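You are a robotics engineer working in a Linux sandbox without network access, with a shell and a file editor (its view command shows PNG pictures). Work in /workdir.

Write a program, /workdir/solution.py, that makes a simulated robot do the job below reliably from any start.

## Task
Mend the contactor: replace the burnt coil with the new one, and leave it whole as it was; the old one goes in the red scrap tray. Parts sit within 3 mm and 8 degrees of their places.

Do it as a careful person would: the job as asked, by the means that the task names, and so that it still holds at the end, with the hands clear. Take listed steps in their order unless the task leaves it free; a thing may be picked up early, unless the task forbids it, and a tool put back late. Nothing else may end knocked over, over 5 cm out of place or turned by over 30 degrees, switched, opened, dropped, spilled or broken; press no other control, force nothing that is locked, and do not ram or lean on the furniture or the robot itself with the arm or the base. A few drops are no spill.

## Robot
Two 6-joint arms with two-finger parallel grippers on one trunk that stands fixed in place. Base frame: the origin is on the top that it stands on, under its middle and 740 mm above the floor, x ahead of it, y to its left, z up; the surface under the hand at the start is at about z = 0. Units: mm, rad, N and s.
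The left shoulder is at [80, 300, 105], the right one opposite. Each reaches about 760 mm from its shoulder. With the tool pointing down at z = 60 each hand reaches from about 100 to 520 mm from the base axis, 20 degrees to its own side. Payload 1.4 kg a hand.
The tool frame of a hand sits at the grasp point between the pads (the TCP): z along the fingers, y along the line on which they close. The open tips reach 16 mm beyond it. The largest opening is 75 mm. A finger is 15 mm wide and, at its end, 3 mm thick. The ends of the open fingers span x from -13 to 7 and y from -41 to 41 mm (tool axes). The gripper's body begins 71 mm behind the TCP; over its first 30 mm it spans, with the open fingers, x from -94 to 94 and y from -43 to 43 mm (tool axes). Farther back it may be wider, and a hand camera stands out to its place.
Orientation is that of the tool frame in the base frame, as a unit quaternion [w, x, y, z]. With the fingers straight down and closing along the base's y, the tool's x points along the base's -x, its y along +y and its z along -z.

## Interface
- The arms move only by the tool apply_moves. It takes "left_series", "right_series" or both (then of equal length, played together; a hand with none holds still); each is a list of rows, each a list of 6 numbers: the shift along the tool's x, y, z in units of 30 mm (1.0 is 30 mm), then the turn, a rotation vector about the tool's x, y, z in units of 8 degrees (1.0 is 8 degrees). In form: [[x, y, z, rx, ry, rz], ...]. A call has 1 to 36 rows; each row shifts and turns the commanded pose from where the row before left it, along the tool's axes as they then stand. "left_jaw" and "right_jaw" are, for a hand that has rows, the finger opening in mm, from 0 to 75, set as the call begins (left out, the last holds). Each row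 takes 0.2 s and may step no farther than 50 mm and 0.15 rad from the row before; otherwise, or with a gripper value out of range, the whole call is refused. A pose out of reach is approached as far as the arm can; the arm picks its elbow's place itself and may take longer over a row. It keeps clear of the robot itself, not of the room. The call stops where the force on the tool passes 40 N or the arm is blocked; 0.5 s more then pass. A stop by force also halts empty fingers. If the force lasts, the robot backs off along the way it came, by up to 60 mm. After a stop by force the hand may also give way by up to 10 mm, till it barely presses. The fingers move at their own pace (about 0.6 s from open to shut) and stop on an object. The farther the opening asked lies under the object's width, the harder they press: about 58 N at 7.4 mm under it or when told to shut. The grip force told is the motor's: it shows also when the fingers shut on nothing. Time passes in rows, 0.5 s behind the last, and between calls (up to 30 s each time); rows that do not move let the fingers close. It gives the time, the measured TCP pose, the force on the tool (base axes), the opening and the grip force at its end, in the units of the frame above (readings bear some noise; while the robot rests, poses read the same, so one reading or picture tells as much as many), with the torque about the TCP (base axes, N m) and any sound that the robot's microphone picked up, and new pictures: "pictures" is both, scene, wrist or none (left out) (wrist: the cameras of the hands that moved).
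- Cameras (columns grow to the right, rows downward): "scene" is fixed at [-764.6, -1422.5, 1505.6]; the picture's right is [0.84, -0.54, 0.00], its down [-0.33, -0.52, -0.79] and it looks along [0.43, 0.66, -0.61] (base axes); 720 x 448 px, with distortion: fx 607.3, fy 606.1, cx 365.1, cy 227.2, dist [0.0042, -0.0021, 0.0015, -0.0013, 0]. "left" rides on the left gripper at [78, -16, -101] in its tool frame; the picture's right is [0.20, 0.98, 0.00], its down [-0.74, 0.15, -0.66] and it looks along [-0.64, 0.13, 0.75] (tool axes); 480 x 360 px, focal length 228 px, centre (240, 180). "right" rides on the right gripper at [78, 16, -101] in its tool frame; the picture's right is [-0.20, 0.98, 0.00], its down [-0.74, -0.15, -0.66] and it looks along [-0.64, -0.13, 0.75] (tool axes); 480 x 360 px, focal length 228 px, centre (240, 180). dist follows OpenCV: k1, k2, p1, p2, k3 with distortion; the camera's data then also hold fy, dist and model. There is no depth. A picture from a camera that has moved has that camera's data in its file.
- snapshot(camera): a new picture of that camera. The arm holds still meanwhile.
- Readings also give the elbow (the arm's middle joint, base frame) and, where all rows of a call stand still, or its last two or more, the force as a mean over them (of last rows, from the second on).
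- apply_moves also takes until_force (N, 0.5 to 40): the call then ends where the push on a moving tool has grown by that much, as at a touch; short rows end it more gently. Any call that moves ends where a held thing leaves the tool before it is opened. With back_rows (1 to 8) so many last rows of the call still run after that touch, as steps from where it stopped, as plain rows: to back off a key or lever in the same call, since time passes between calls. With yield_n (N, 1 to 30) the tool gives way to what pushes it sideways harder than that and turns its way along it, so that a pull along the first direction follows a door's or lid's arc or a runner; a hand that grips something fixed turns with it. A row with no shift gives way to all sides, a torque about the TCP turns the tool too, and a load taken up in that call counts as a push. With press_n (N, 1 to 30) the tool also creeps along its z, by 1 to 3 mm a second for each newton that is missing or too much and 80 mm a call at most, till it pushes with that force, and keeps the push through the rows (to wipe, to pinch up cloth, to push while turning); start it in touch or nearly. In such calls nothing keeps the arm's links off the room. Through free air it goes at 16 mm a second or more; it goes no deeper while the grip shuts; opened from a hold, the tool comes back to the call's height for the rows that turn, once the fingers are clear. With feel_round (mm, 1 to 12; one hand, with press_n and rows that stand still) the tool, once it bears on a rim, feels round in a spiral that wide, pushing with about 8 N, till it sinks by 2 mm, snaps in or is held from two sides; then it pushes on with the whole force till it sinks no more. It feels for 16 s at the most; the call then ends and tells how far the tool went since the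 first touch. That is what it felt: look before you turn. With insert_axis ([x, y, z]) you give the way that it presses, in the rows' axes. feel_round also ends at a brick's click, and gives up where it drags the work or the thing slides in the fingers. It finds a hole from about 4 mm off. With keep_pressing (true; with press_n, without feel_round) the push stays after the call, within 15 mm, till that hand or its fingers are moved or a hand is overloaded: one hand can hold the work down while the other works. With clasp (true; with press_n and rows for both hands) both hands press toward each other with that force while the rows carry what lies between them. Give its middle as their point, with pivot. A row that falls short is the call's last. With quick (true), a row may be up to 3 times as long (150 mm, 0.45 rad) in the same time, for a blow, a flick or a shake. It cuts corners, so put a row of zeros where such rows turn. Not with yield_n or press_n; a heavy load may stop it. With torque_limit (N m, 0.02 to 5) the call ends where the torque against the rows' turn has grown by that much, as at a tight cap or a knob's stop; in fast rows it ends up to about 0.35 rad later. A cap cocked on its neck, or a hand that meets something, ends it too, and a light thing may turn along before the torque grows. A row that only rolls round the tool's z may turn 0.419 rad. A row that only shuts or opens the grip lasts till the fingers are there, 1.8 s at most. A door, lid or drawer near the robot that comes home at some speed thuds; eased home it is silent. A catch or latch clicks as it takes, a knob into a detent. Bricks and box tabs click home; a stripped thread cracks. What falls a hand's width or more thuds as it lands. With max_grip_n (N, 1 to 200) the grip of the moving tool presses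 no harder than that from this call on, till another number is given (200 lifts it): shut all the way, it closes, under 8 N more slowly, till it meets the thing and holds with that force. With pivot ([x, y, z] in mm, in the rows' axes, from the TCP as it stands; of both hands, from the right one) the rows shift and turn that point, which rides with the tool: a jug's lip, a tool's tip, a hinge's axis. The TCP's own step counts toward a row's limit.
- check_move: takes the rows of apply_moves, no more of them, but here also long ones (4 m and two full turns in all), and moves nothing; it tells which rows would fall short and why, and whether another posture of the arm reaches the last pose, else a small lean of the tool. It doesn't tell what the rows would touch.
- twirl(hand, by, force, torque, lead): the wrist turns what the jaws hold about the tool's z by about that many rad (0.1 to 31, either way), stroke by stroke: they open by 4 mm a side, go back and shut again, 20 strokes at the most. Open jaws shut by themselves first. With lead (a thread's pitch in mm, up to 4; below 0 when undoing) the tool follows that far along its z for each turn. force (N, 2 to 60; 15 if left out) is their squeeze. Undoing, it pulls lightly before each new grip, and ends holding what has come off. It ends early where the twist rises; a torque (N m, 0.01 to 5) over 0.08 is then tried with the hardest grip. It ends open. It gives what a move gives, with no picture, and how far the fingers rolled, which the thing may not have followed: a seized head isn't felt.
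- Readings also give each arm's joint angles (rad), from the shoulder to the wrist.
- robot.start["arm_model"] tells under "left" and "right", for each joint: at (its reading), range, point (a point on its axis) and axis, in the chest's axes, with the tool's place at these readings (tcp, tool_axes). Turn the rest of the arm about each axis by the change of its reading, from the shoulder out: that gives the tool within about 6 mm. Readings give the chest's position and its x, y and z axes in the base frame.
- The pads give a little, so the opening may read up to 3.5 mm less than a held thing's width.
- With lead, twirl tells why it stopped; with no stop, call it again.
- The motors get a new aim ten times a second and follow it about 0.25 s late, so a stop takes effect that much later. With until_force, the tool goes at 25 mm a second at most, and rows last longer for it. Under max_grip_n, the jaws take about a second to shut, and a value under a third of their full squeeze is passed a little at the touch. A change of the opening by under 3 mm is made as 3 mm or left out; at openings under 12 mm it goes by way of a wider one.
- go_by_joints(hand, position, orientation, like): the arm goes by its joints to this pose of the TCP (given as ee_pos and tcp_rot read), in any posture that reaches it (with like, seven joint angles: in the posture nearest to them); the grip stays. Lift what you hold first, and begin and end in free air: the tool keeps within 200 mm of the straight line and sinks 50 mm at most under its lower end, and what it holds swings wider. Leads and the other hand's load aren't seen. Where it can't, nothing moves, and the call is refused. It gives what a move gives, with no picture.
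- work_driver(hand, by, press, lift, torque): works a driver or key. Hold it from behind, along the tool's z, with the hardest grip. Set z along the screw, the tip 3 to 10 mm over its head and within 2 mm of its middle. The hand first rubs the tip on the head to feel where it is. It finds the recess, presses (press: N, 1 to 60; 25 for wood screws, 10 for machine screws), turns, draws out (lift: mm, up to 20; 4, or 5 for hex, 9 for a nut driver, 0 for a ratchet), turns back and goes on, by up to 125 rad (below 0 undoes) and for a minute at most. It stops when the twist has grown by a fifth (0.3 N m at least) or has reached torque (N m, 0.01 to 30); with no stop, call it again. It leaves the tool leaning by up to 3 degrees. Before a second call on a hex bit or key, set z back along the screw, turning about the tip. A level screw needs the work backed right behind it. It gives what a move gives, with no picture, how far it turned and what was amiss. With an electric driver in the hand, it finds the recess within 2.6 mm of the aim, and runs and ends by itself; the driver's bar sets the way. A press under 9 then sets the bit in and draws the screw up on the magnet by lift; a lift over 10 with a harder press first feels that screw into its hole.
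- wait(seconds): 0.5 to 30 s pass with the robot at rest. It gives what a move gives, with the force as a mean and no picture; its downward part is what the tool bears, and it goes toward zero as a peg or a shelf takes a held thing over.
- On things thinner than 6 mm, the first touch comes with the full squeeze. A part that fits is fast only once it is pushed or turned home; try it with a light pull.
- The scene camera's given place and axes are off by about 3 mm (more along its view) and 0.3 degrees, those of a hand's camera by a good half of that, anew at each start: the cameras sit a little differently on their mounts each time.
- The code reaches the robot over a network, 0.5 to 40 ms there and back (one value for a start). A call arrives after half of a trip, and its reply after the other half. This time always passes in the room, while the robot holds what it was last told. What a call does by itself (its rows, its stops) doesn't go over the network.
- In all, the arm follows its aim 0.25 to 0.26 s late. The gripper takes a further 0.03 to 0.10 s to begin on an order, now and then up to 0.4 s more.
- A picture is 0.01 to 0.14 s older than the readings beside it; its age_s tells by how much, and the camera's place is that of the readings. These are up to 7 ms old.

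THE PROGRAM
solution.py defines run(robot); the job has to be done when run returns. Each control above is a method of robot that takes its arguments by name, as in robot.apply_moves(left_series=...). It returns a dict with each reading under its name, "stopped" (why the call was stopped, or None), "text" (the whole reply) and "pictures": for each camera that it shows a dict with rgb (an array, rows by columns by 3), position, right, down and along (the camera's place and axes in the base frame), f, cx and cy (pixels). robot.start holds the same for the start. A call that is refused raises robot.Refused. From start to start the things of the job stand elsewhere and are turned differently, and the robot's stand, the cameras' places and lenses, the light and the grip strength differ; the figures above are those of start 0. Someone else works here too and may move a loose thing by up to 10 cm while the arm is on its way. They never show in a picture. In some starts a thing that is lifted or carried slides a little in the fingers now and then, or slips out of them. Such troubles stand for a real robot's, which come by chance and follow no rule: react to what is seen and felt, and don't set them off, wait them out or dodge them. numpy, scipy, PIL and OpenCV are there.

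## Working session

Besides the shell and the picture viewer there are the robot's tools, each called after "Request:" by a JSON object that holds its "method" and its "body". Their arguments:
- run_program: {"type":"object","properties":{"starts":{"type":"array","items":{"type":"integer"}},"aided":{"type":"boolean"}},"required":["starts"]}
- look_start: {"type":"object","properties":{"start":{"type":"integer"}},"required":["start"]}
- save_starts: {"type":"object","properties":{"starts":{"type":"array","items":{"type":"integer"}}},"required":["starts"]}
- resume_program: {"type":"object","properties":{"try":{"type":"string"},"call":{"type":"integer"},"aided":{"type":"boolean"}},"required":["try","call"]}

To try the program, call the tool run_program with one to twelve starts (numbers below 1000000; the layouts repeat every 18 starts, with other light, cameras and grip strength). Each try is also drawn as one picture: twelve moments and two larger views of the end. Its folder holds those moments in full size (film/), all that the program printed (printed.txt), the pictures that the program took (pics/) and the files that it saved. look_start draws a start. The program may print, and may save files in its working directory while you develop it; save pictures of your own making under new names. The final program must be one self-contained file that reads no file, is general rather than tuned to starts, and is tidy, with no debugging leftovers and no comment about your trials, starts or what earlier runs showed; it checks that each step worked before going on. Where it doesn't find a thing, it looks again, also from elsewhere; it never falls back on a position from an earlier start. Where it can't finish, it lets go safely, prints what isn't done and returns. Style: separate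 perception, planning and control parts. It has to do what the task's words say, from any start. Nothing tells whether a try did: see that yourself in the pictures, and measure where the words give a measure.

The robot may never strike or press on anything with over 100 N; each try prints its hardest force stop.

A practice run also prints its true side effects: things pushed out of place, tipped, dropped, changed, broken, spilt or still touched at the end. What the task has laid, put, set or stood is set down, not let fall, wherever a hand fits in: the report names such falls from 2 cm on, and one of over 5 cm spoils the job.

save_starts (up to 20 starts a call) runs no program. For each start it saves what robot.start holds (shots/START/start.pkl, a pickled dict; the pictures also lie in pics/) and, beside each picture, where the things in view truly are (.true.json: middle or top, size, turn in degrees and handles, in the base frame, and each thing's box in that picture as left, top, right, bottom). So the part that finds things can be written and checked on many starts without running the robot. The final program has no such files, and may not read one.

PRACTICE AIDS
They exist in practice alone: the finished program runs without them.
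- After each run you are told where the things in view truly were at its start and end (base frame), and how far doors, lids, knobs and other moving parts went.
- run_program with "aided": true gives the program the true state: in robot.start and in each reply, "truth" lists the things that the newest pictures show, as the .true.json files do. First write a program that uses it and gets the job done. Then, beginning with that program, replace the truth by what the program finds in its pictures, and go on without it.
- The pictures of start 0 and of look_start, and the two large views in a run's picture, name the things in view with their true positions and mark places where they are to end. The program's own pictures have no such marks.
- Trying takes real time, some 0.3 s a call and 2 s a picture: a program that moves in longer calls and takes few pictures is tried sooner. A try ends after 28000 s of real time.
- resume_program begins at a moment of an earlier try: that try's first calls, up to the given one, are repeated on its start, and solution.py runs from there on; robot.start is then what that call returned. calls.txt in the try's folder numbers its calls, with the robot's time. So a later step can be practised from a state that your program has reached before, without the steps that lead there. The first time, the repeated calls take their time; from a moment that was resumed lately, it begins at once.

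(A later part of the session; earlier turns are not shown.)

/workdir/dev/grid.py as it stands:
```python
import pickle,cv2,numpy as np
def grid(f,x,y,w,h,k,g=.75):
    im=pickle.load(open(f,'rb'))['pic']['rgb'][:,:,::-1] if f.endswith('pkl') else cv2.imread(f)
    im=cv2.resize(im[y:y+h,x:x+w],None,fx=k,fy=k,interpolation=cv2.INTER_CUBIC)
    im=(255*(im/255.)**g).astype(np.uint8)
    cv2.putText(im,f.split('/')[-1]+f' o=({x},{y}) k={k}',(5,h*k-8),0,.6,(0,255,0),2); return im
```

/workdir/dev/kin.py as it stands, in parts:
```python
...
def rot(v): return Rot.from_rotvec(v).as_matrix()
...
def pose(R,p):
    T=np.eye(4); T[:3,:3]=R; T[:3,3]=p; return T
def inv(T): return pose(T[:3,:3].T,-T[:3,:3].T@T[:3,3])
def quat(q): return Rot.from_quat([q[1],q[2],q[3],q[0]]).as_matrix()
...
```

View /tmp/v.png

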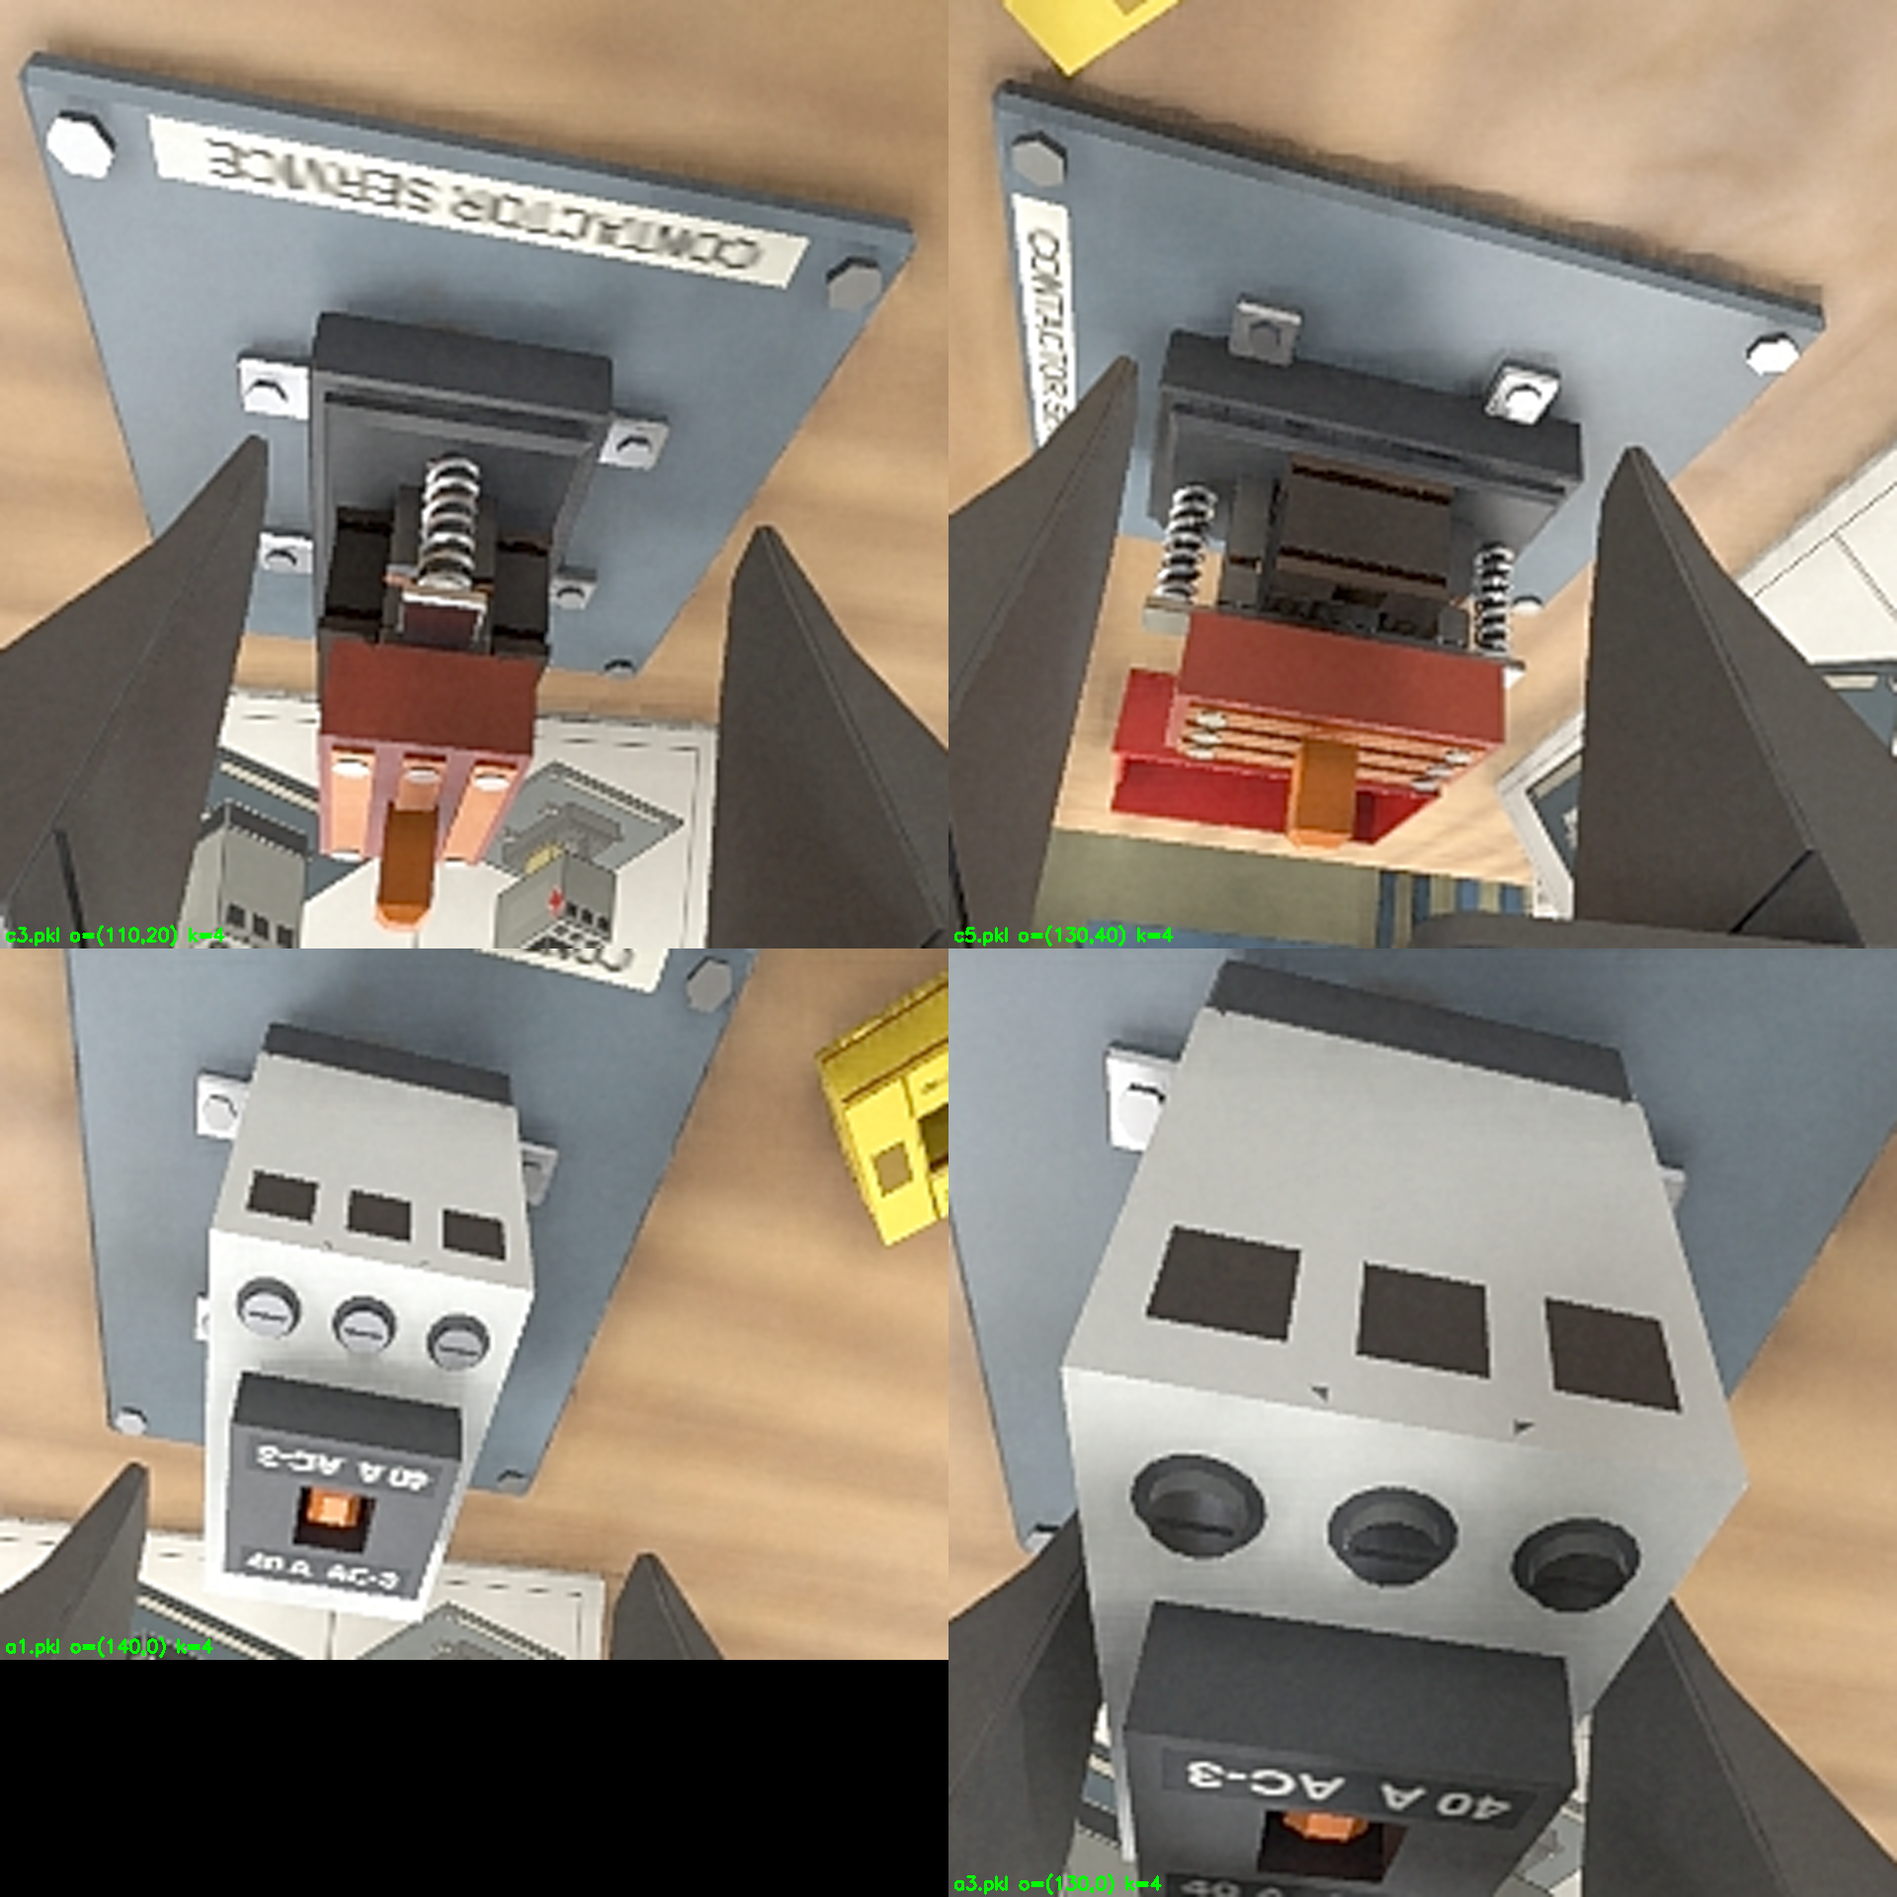

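```bash
cd /workdir; cat > /tmp/ba.py <<'E'
import sys; sys.path.insert(0,'/workdir/dev')
from kin import *
import pickle
from scipy.optimize import least_squares
G=dict(px=85,py=75,pz=8,l0=80,l1=68,ly=55,bx=75,by=65,bz=12,f0=37,f1=23,fy=43,fz=11,cz=89,kz=100,kx=25,ky=23,w0=78,w1=92,wy0=23,wy1=11,hx=8,hy=8,sx=38,sy=17,sz=103)
A={('runs/004_start3/c3.pkl',110,20,0,0):'''-px,-py,pz 20 76;-px,py,pz 925 247;-px,-py,0 37 52;-px,py,0 920 224;px,py,pz 643 686;-l0,-ly,pz 150 117;-l0,ly,pz 818 241;-l1,ly,pz 798 291;-l1,-ly,pz 161 176;-bx,-by,bz 81 148;-bx,by,bz 863 291;-50,-29,pz 325 316;-50,29,pz 620 364;-50,-29,26 316 372;-50,29,26 618 420;-f0,-fy,fz 240 369;-f1,-fy,fz 246 415;-f0,fy,fz 678 432;-f1,fy,fz 667 472;-34,-18,71 331 652;-34,18,71 549 674;-34,-18,cz 323 742;-34,18,cz 541 767;34,-18,cz 327 866;34,18,cz 490 876;0,0,111 405 930''',
('runs/004_start3/c5.pkl',130,40,960,0):'''-px,py,pz 1005 103;px,py,pz 1847 330;-bx,by,bz 1051 163;bx,by,bz 1793 361;-l0,ly,pz 1026 196;-l1,ly,pz 1080 208;-50,29,pz 1184 336;50,29,pz 1600 431;-50,29,26 1174 388;50,29,26 1602 480;-f0,fy,fz 1252 308;-f1,fy,fz 1316 323;f1,fy,fz 1522 369;f0,fy,fz 1579 382;-34,18,71 1207 621;34,18,71 1524 672;-34,18,cz 1191 702;34,18,cz 1523 749;-19,23,31 1310 463;19,23,31 1470 497''',
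('runs/003_start3/a1.pkl',140,0,0,960):'''px,-py,pz 112 1451;px,py,pz 535 1516;-l1,ly,pz 660 1003;-bx,by,bz 717 996;-50,-29,pz 273 1036;-50,29,pz 516 1088;-50,-29,26 263 1065;-50,29,26 520 1117;-50,-29,kz 213 1243;-50,29,kz 540 1305;50,-29,kz 207 1613;50,29,kz 428 1641;-kx,-ky,kz 245 1389;-kx,ky,kz 466 1426;-kx,-ky,114 233 1438;-kx,ky,114 467 1479;kx,-ky,114 229 1591;kx,ky,114 425 1615;-50,-wy0,w0 257 1184;-50,-wy1,w0 322 1197;-50,-wy1,w1 316 1238;-50,-wy0,w1 250 1225;-50,wy1,w0 448 1223;-50,wy0,w0 508 1235;-50,wy0,w1 511 1276;-50,wy1,w1 447 1264;-hx,-hy,114 302 1503;-hx,hy,114 379 1513;hx,hy,114 368 1573;hx,-hy,114 297 1564;-sx,-sy,kz 271 1323;-sx,0,kz 368 1341;-sx,sy,kz 463 1358''',
('runs/003_start3/a3.pkl',130,0,960,960):'''-50,-29,pz 1243 972;-50,29,pz 1642 1064;-50,-29,26 1222 1020;-50,29,26 1657 1117;-50,-29,kz 1074 1383;-50,29,kz 1769 1503;-50,-wy0,w0 1188 1240;-50,-wy1,w0 1316 1265;-50,-wy1,w1 1303 1358;-50,-wy0,w1 1160 1332;-50,wy1,w0 1563 1313;-50,wy0,w0 1681 1337;-50,wy0,w1 1701 1430;-50,wy1,w1 1571 1406;-kx,-ky,kz 1168 1622;-kx,ky,kz 1585 1679;-kx,-ky,114 1139 1749;-kx,ky,114 1596 1806;px,-py,pz 1030 1567'''}
D=[]
for (f,ox,oy,mx,my),s in A.items():
    d=pickle.load(open('/workdir/'+f,'rb')); p=d['pic']
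    C=pose(np.array([p['right'],p['down'],p['along']]).T,p['position']-np.array([300,50,0]))
    o=[x.split() for x in s.split(';')]
    D.append((C,p,[x[0] for x in o],np.array([[(float(x[1])-mx)/4+ox,(float(x[2])-my)/4+oy] for x in o]),d))
K=list(G)
def res(v):
    g=dict(zip(K,v)); out=[]
    for i,(C,p,ex,uv,d) in enumerate(D):
        x=v[len(K)+6*i:][:6]; R=rot(x[:3])@C[:3,:3]; t=C[:3,3]+x[3:]
        X=(np.array([eval(e,g) for e in ex])-t)@R
        out.append((X[:,:2]/X[:,2:]*p['f']+[p['cx'],p['cy']]-uv).ravel())
    return np.concatenate(out)
r=least_squares(res,np.r_[list(G.values()),np.zeros(6*len(D))],loss='soft_l1')
print({k:round(float(x),1) for k,x in zip(K,r.x)},np.std(r.fun))
for i,(C,p,ex,uv,d) in enumerate(D):
    x=r.x[len(K)+6*i:][:6]; Ct=pose(rot(x[:3])@C[:3,:3],C[:3,3]+x[3:]); T=d['T'].copy(); T[:3,3]-=[300,50,0]
    print(np.degrees(x[:3]).round(1),x[3:].round(1),'tcp',((Ct@inv(C)@T)[:3,3]-T[:3,3]).round(1),p['f'])
E
python3 /tmp/ba.py
```

```text
{'px': 84.4, 'py': 74.5, 'pz': 7.9, 'l0': 82.3, 'l1': 72.3, 'ly': 55.7, 'bx': 76.6, 'by': 66.5, 'bz': 10.6, 'f0': 36.5, 'f1': 23.2, 'fy': 45.4, 'fz': 11.9, 'cz': 89.2, 'kz': 98.5, 'kx': 21.6, 'ky': 22.5, 'w0': 75.8, 'w1': 90.2, 'wy0': 24.2, 'wy1': 12.1, 'hx': 9.0, 'hy': 7.8, 'sx': 37.0, 'sy': 18.2, 'sz': 89.3} 0.5898900791515782
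[ 1.8  1.3 -0.6] [ 2.5  5.1 -0.4] tcp [ 1.1  6.2 -2.3] 227.8
[ 2.3  0.5 -0.9] [ 0.7 -0.7  4.6] tcp [-1.4  1.8  0.1] 227.8
[ 1.4  1.3 -1. ] [2.9 4.2 0.6] tcp [ 1.3  4.4 -1.3] 227.8
[ 1.1  1.3 -0.7] [2.8 4.6 0.3] tcp [ 1.1  5.  -1.8] 227.8
```

```bash
cd /workdir; python3 - <<'E'
import sys; sys.path.insert(0,'dev')
from grid import *
for n in('a8','a5'): print(n,pickle.load(open(f'runs/004_start3/{n}.pkl','rb'))['w'])
print(pickle.load(open(f'runs/006_start3/arm_down.pkl','rb'))['w'])
L=[grid('runs/003_start3/a0.pkl',20,100,440,260,4,.6),grid('runs/006_start3/arm_down.pkl',20,100,440,260,4,.6)]
cv2.imwrite('/tmp/v.png',np.vstack(L))
E
```

```text
a8 74.7
a5 57.8
19.6
```

View /tmp/v.png

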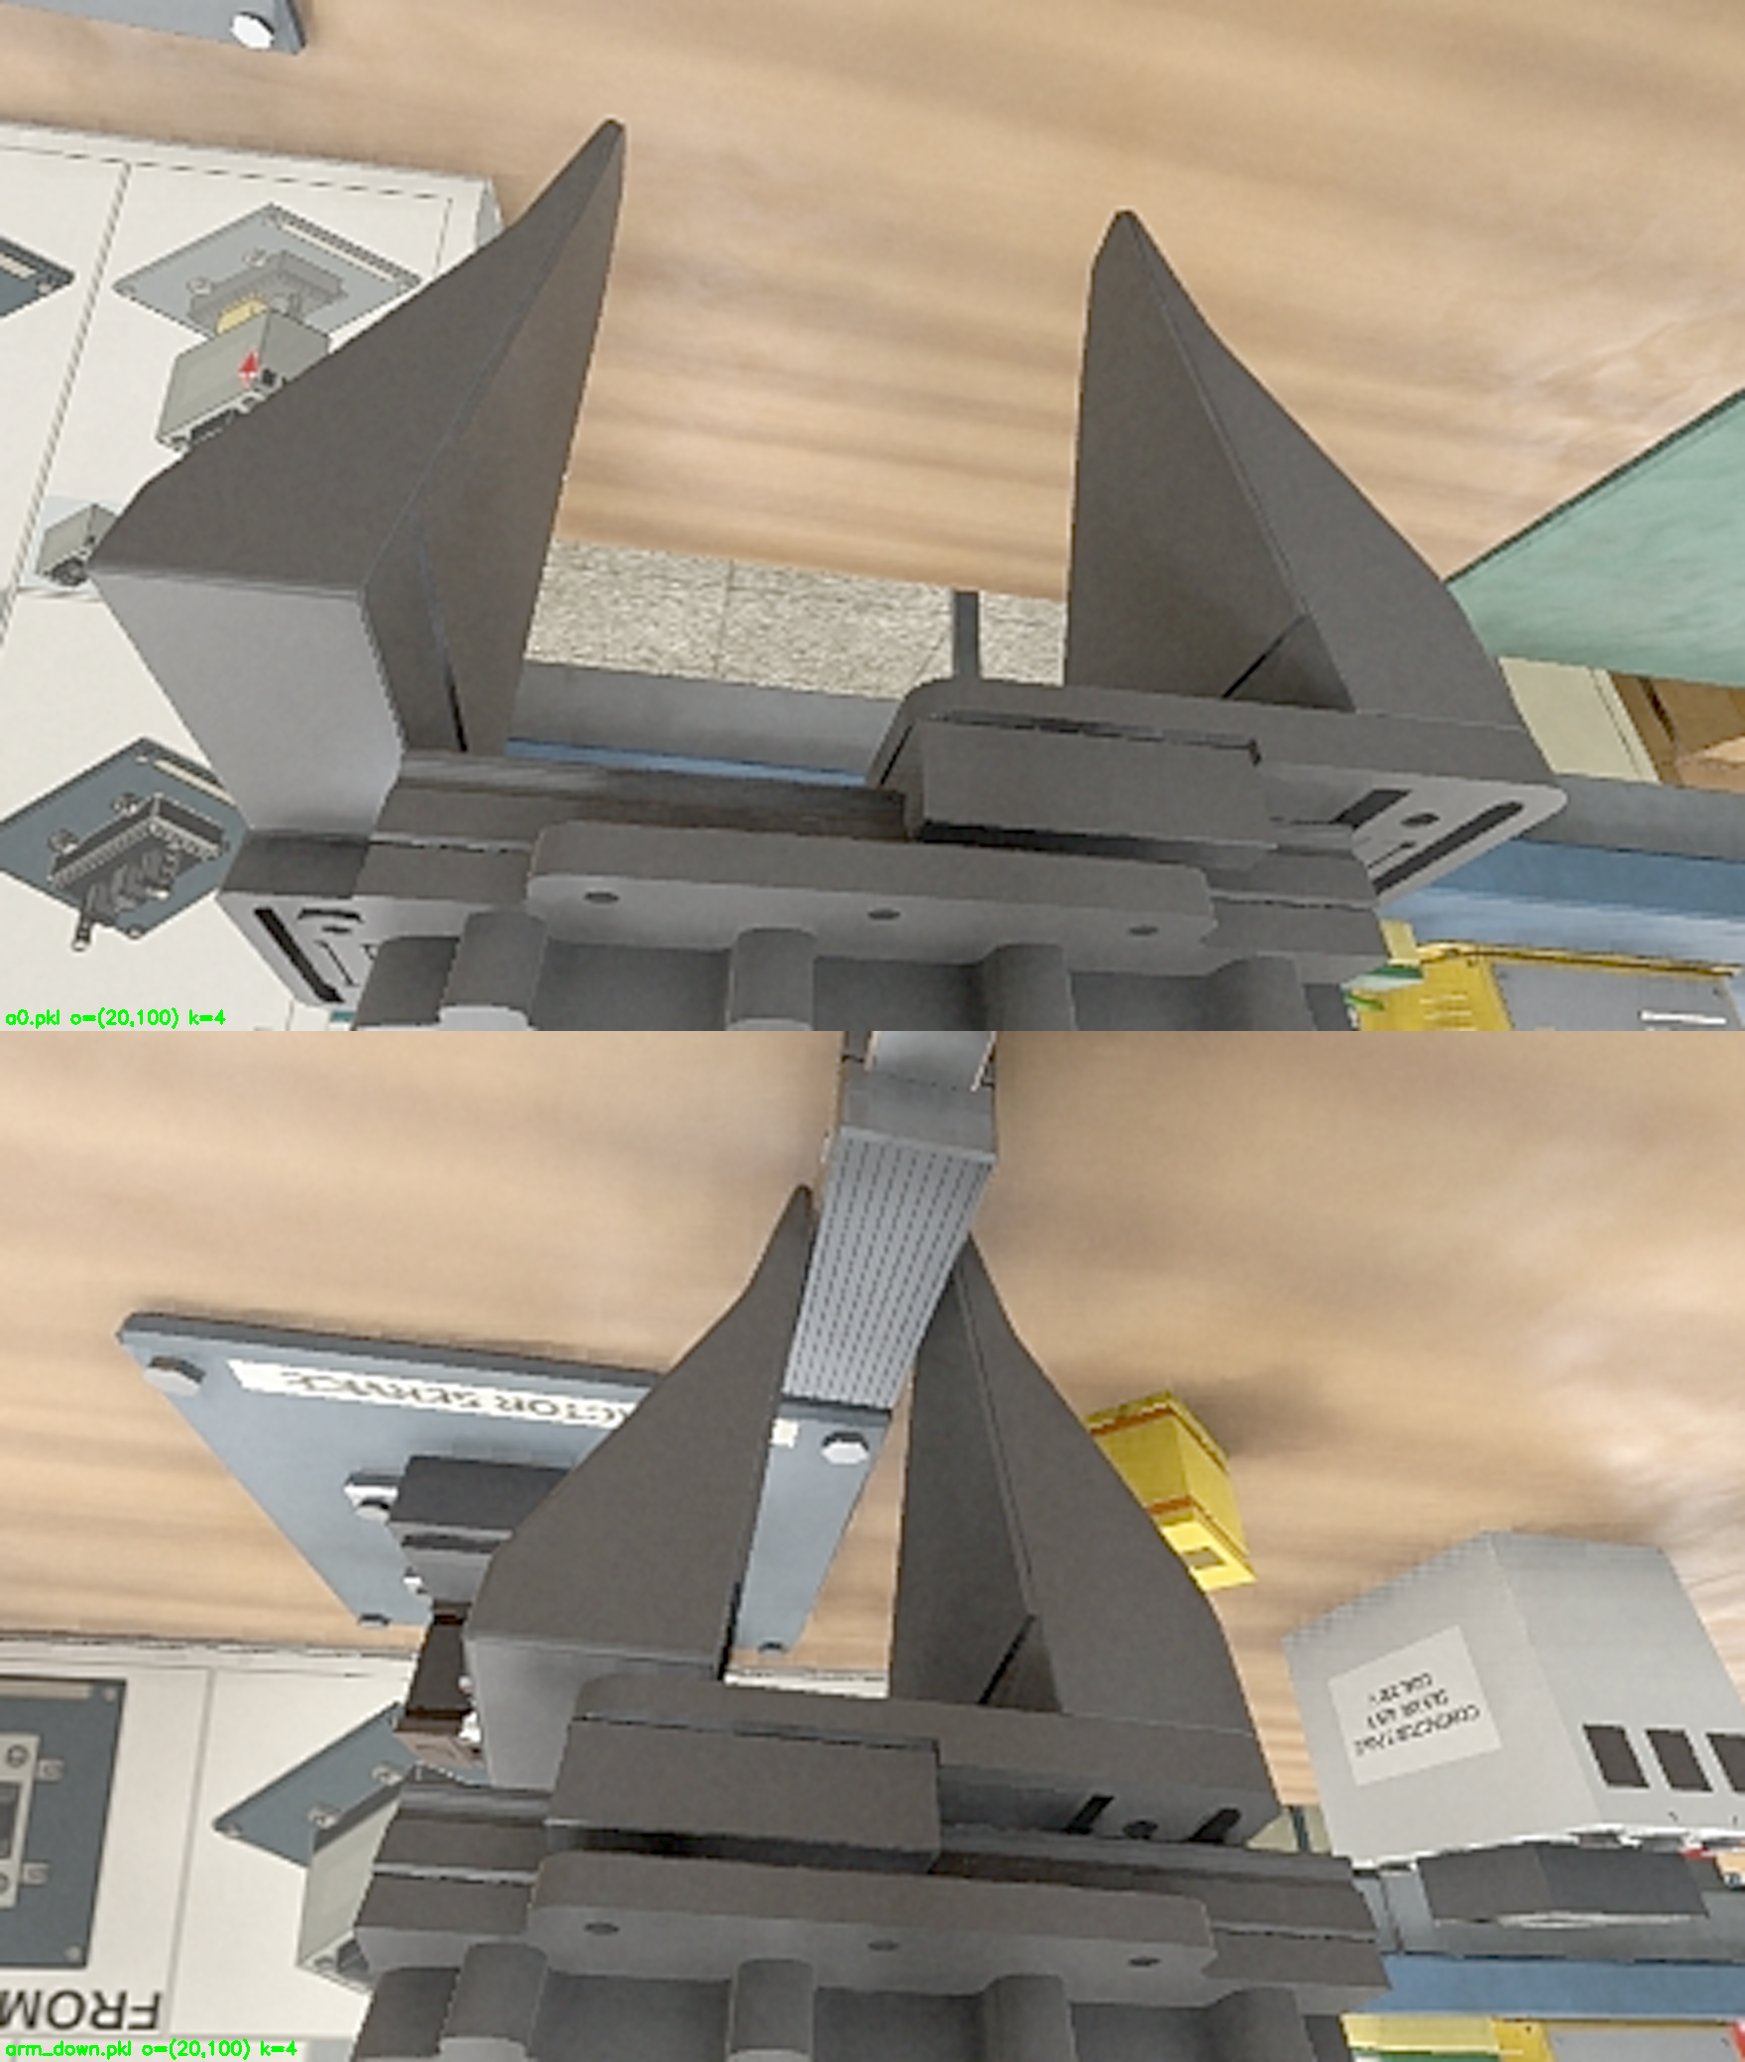

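```bash
cd /workdir; cat > /tmp/f.py <<'E'
import sys; sys.path.insert(0,'/workdir/dev')
from kin import *
import pickle
d=pickle.load(open('runs/003_start3/a0.pkl','rb')); p=d['pic']
C=pose(np.array([p['right'],p['down'],p['along']]).T,p['position']); M=inv(d['T'])@C; print(M.round(4))
d2=pickle.load(open('runs/003_start3/b0.pkl','rb')); p2=d2['pic']
print((inv(d2['T'])@pose(np.array([p2['right'],p2['down'],p2['along']]).T,p2['position'])).round(4))
def ray(u,v): return M[:3,:3]@np.array([(u/4+20-240)/p['f'],(v/4+100-180)/p['f'],1])
def tri(a,b,s):
    A=np.array([ray(*a),-ray(*b)]).T; rhs=np.array([0,s*(37.5-9.8),0]); t=np.linalg.lstsq(A,rhs,rcond=None)[0]
    X=M[:3,3]+t[0]*ray(*a); return (X-[0,s*37.5,0]).round(1),np.linalg.norm(A@t-rhs).round(2)
for n,a,b,s in [('tip',(619,121),(810,155),-1),('kink',(505,237),(750,262),-1),('sh',(148,489),(497,530),-1),('bo',(90,571),(470,605),-1),('bi',(365,594),(730,641),-1),('slit',(421,515),(742,560),-1),('kink',(1222,335),(1023,307),1),('sh',(1467,600),(1228,588),1),('slit',(1313,622),(1043,590),1),('bo',(1540,742),(1270,715),1),('car',(950,686),(622,648),1)]:
    print(n,s,tri(a,b,s))
def onplane(a,y):
    r=ray(*a); return (M[:3,3]+r*(y-M[1,3])/r[1]).round(1)
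for a in [(1130,213),(1102,265),(1076,680),(1313,622),(1365,715),(1175,310)]: print(a,onplane(a,37.5))
for a in [(630,130),(627,185),(512,750),(421,515),(365,594),(545,260)]: print(a,onplane(a,-37.5))
import json
for s in range(18):
    d=pickle.load(open(f'shots/{s}/start.pkl','rb')); o=[]
    for h in('left','right'):
        p=d['pictures'][h]; T=pose(quat(d[h+'_tcp_rot']),d[h+'_ee_pos']); M=inv(T)@pose(np.array([p['right'],p['down'],p['along']]).T,p['position'])
        o+=[M[:3,3].round(1),M[:3,2].round(3),p['f'],p.get('dist'),p['rgb'].shape]
    p=d['pictures']['scene']; print(s,*o,p['f'],p.get('dist'),p['rgb'].shape)
E
python3 /tmp/f.py
```

```text
[[ 2.025000e-01 -7.395000e-01 -6.419000e-01  7.720380e+01]
 [ 9.792000e-01  1.525000e-01  1.334000e-01 -1.507020e+01]
 [-8.000000e-04 -6.555000e-01  7.551000e-01 -1.016065e+02]
 [ 0.000000e+00  0.000000e+00  0.000000e+00  1.000000e+00]]
[[-2.025000e-01 -7.389000e-01 -6.426000e-01  7.759780e+01]
 [ 9.793000e-01 -1.536000e-01 -1.320000e-01  1.556730e+01]
 [-1.200000e-03 -6.561000e-01  7.547000e-01 -1.006127e+02]
 [ 0.000000e+00  0.000000e+00  0.000000e+00  1.000000e+00]]
tip -1 (array([ 6.8, -1.2, 15.9]), np.float64(0.01))
kink -1 (array([  9.2,  -6.9, -17.3]), np.float64(1.63))
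sh -1 (array([  6.7, -24.4, -54.1]), np.float64(0.0))
bo -1 (array([  6.4, -24.2, -61.7]), np.float64(0.46))
bi -1 (array([  9.7,  -3.4, -63.1]), np.float64(0.6))
slit -1 (array([  6.6,  -3.2, -53.4]), np.float64(0.6))
kink 1 (array([  6.7,   8.8, -10.9]), np.float64(0.53))
sh 1 (array([  5. ,  26.7, -47.6]), np.float64(1.78))
slit 1 (array([  6.6,   5.4, -53.6]), np.float64(0.01))
bo 1 (array([  5. ,  26.2, -62.7]), np.float64(0.06))
car 1 (array([  5.1, -31.5, -63.2]), np.float64(0.34))
(1130, 213) [ 8.9 37.5 12.2]
(1102, 265) [-2.2 37.5 13.5]
(1076, 680) [-38.6  37.5 -37.1]
(1313, 622) [ 13.2  37.5 -58.1]
(1365, 715) [ 14.9  37.5 -67.3]
(1175, 310) [ 10.6  37.5 -12.3]
(630, 130) [  4.3 -37.5  18.2]
(627, 185) [ -4.7 -37.5  17.1]
(512, 750) [-49.4 -37.5 -49. ]
(421, 515) [ 15.4 -37.5 -59.4]
(365, 594) [ 18.5 -37.5 -68.1]
(545, 260) [ 13.9 -37.5 -25.9]
0 [  77.6  -15.4 -101.5] [-0.643  0.133  0.754] 227.8 None (360, 480, 3) [  77.6   15.5 -101.1] [-0.644 -0.134  0.753] 227.8 None (360, 480, 3) 607.3 [ 0.0042 -0.0021  0.0015 -0.0013  0.    ] (448, 720, 3)
1 [  77.4  -14.9 -101.4] [-0.642  0.134  0.755] 227.8 None (360, 480, 3) [  77.7   15.4 -100.7] [-0.644 -0.131  0.754] 227.8 None (360, 480, 3) 607.3 [ 0.0042 -0.0021  0.0015 -0.0013  0.    ] (448, 720, 3)
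2 [  77.1  -15.3 -101.2] [-0.643  0.135  0.754] 227.8 None (360, 480, 3) [  77.5   15.7 -101.1] [-0.643 -0.132  0.755] 227.8 None (360, 480, 3) 607.3 [ 0.0042 -0.0021  0.0015 -0.0013  0.    ] (448, 720, 3)
3 [  77.2  -15.  -101.3] [-0.641  0.132  0.756] 227.8 None (360, 480, 3) [  77.7   15.6 -100.9] [-0.643 -0.134  0.754] 227.8 None (360, 480, 3) 607.3 [ 0.0042 -0.0021  0.0015 -0.0013  0.    ] (448, 720, 3)
4 [  77.4  -14.8 -101.1] [-0.644  0.132  0.754] 227.8 None (360, 480, 3) [  77.5   15.7 -100.8] [-0.643 -0.134  0.754] 227.8 None (360, 480, 3) 607.3 [ 0.0042 -0.0021  0.0015 -0.0013  0.    ] (448, 720, 3)
5 [  77.5  -15.2 -101.3] [-0.643  0.133  0.754] 227.8 None (360, 480, 3) [  77.4   15.7 -101. ] [-0.644 -0.134  0.753] 227.8 None (360, 480, 3) 607.3 [ 0.0042 -0.0021  0.0015 -0.0013  0.    ] (448, 720, 3)
6 [  77.3  -15.1 -101.6] [-0.643  0.135  0.754] 227.8 None (360, 480, 3) [  77.2   15.7 -101. ] [-0.643 -0.133  0.754] 227.8 None (360, 480, 3) 526.7 [ 0.0042 -0.0021  0.0015 -0.0013  0.    ] (448, 720, 3)
7 [  77.3  -15.  -101.6] [-0.642  0.133  0.755] 227.8 None (360, 480, 3) [  77.7   15.6 -100.9] [-0.643 -0.134  0.754] 227.8 None (360, 480, 3) 607.3 [ 0.0042 -0.0021  0.0015 -0.0013  0.    ] (448, 720, 3)
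8 [  77.2  -14.8 -101.6] [-0.642  0.133  0.755] 227.8 None (360, 480, 3) [  77.4   15.6 -100.9] [-0.643 -0.134  0.754] 227.8 None (360, 480, 3) 607.3 [ 0.0042 -0.0021  0.0015 -0.0013  0.    ] (448, 720, 3)
9 [  77.   -15.1 -101.3] [-0.642  0.132  0.755] 227.8 None (360, 480, 3) [  77.6   15.8 -100.8] [-0.642 -0.134  0.755] 227.8 None (360, 480, 3) 607.3 [ 0.0042 -0.0021  0.0015 -0.0013  0.    ] (448, 720, 3)
10 [  77.4  -14.9 -101.3] [-0.643  0.134  0.754] 227.8 None (360, 480, 3) [  77.7   15.8 -100.8] [-0.643 -0.134  0.754] 227.8 None (360, 480, 3) 607.3 [ 0.0042 -0.0021  0.0015 -0.0013  0.    ] (448, 720, 3)
11 [  77.1  -15.  -101.5] [-0.643  0.133  0.754] 227.8 None (360, 480, 3) [  77.5   15.5 -100.9] [-0.644 -0.133  0.754] 227.8 None (360, 480, 3) 607.3 [ 0.0042 -0.0021  0.0015 -0.0013  0.    ] (448, 720, 3)
12 [  77.6  -15.1 -101.3] [-0.644  0.133  0.754] 227.8 None (360, 480, 3) [  77.7   15.3 -101. ] [-0.644 -0.132  0.753] 227.8 None (360, 480, 3) 607.3 [ 0.0042 -0.0021  0.0015 -0.0013  0.    ] (448, 720, 3)
13 [  77.3  -15.3 -101.4] [-0.643  0.132  0.755] 227.8 None (360, 480, 3) [  77.7   15.6 -100.9] [-0.643 -0.134  0.754] 227.8 None (360, 480, 3) 607.3 [ 0.0042 -0.0021  0.0015 -0.0013  0.    ] (448, 720, 3)
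14 [  77.4  -15.  -101.4] [-0.643  0.134  0.754] 227.8 None (360, 480, 3) [  77.6   15.6 -100.7] [-0.643 -0.133  0.754] 227.8 None (360, 480, 3) 585.9 [ 0.0042 -0.0021  0.0015 -0.0013  0.    ] (448, 720, 3)
15 [  77.2  -14.5 -101.2] [-0.643  0.134  0.754] 227.8 None (360, 480, 3) [  77.4   15.5 -101.2] [-0.643 -0.132  0.755] 227.8 None (360, 480, 3) 607.3 [ 0.0042 -0.0021  0.0015 -0.0013  0.    ] (448, 720, 3)
16 [  77.3  -15.  -101.3] [-0.643  0.133  0.754] 227.8 None (360, 480, 3) [  77.5   15.4 -101. ] [-0.644 -0.134  0.753] 227.8 None (360, 480, 3) 607.3 [ 0.0042 -0.0021  0.0015 -0.0013  0.    ] (448, 720, 3)
17 [  77.4  -15.1 -101.2] [-0.644  0.133  0.753] 227.8 None (360, 480, 3) [  77.7   15.9 -100.8] [-0.644 -0.134  0.753] 227.8 None (360, 480, 3) 583.1 [ 0.0042 -0.0021  0.0015 -0.0013  0.    ] (448, 720, 3)
```

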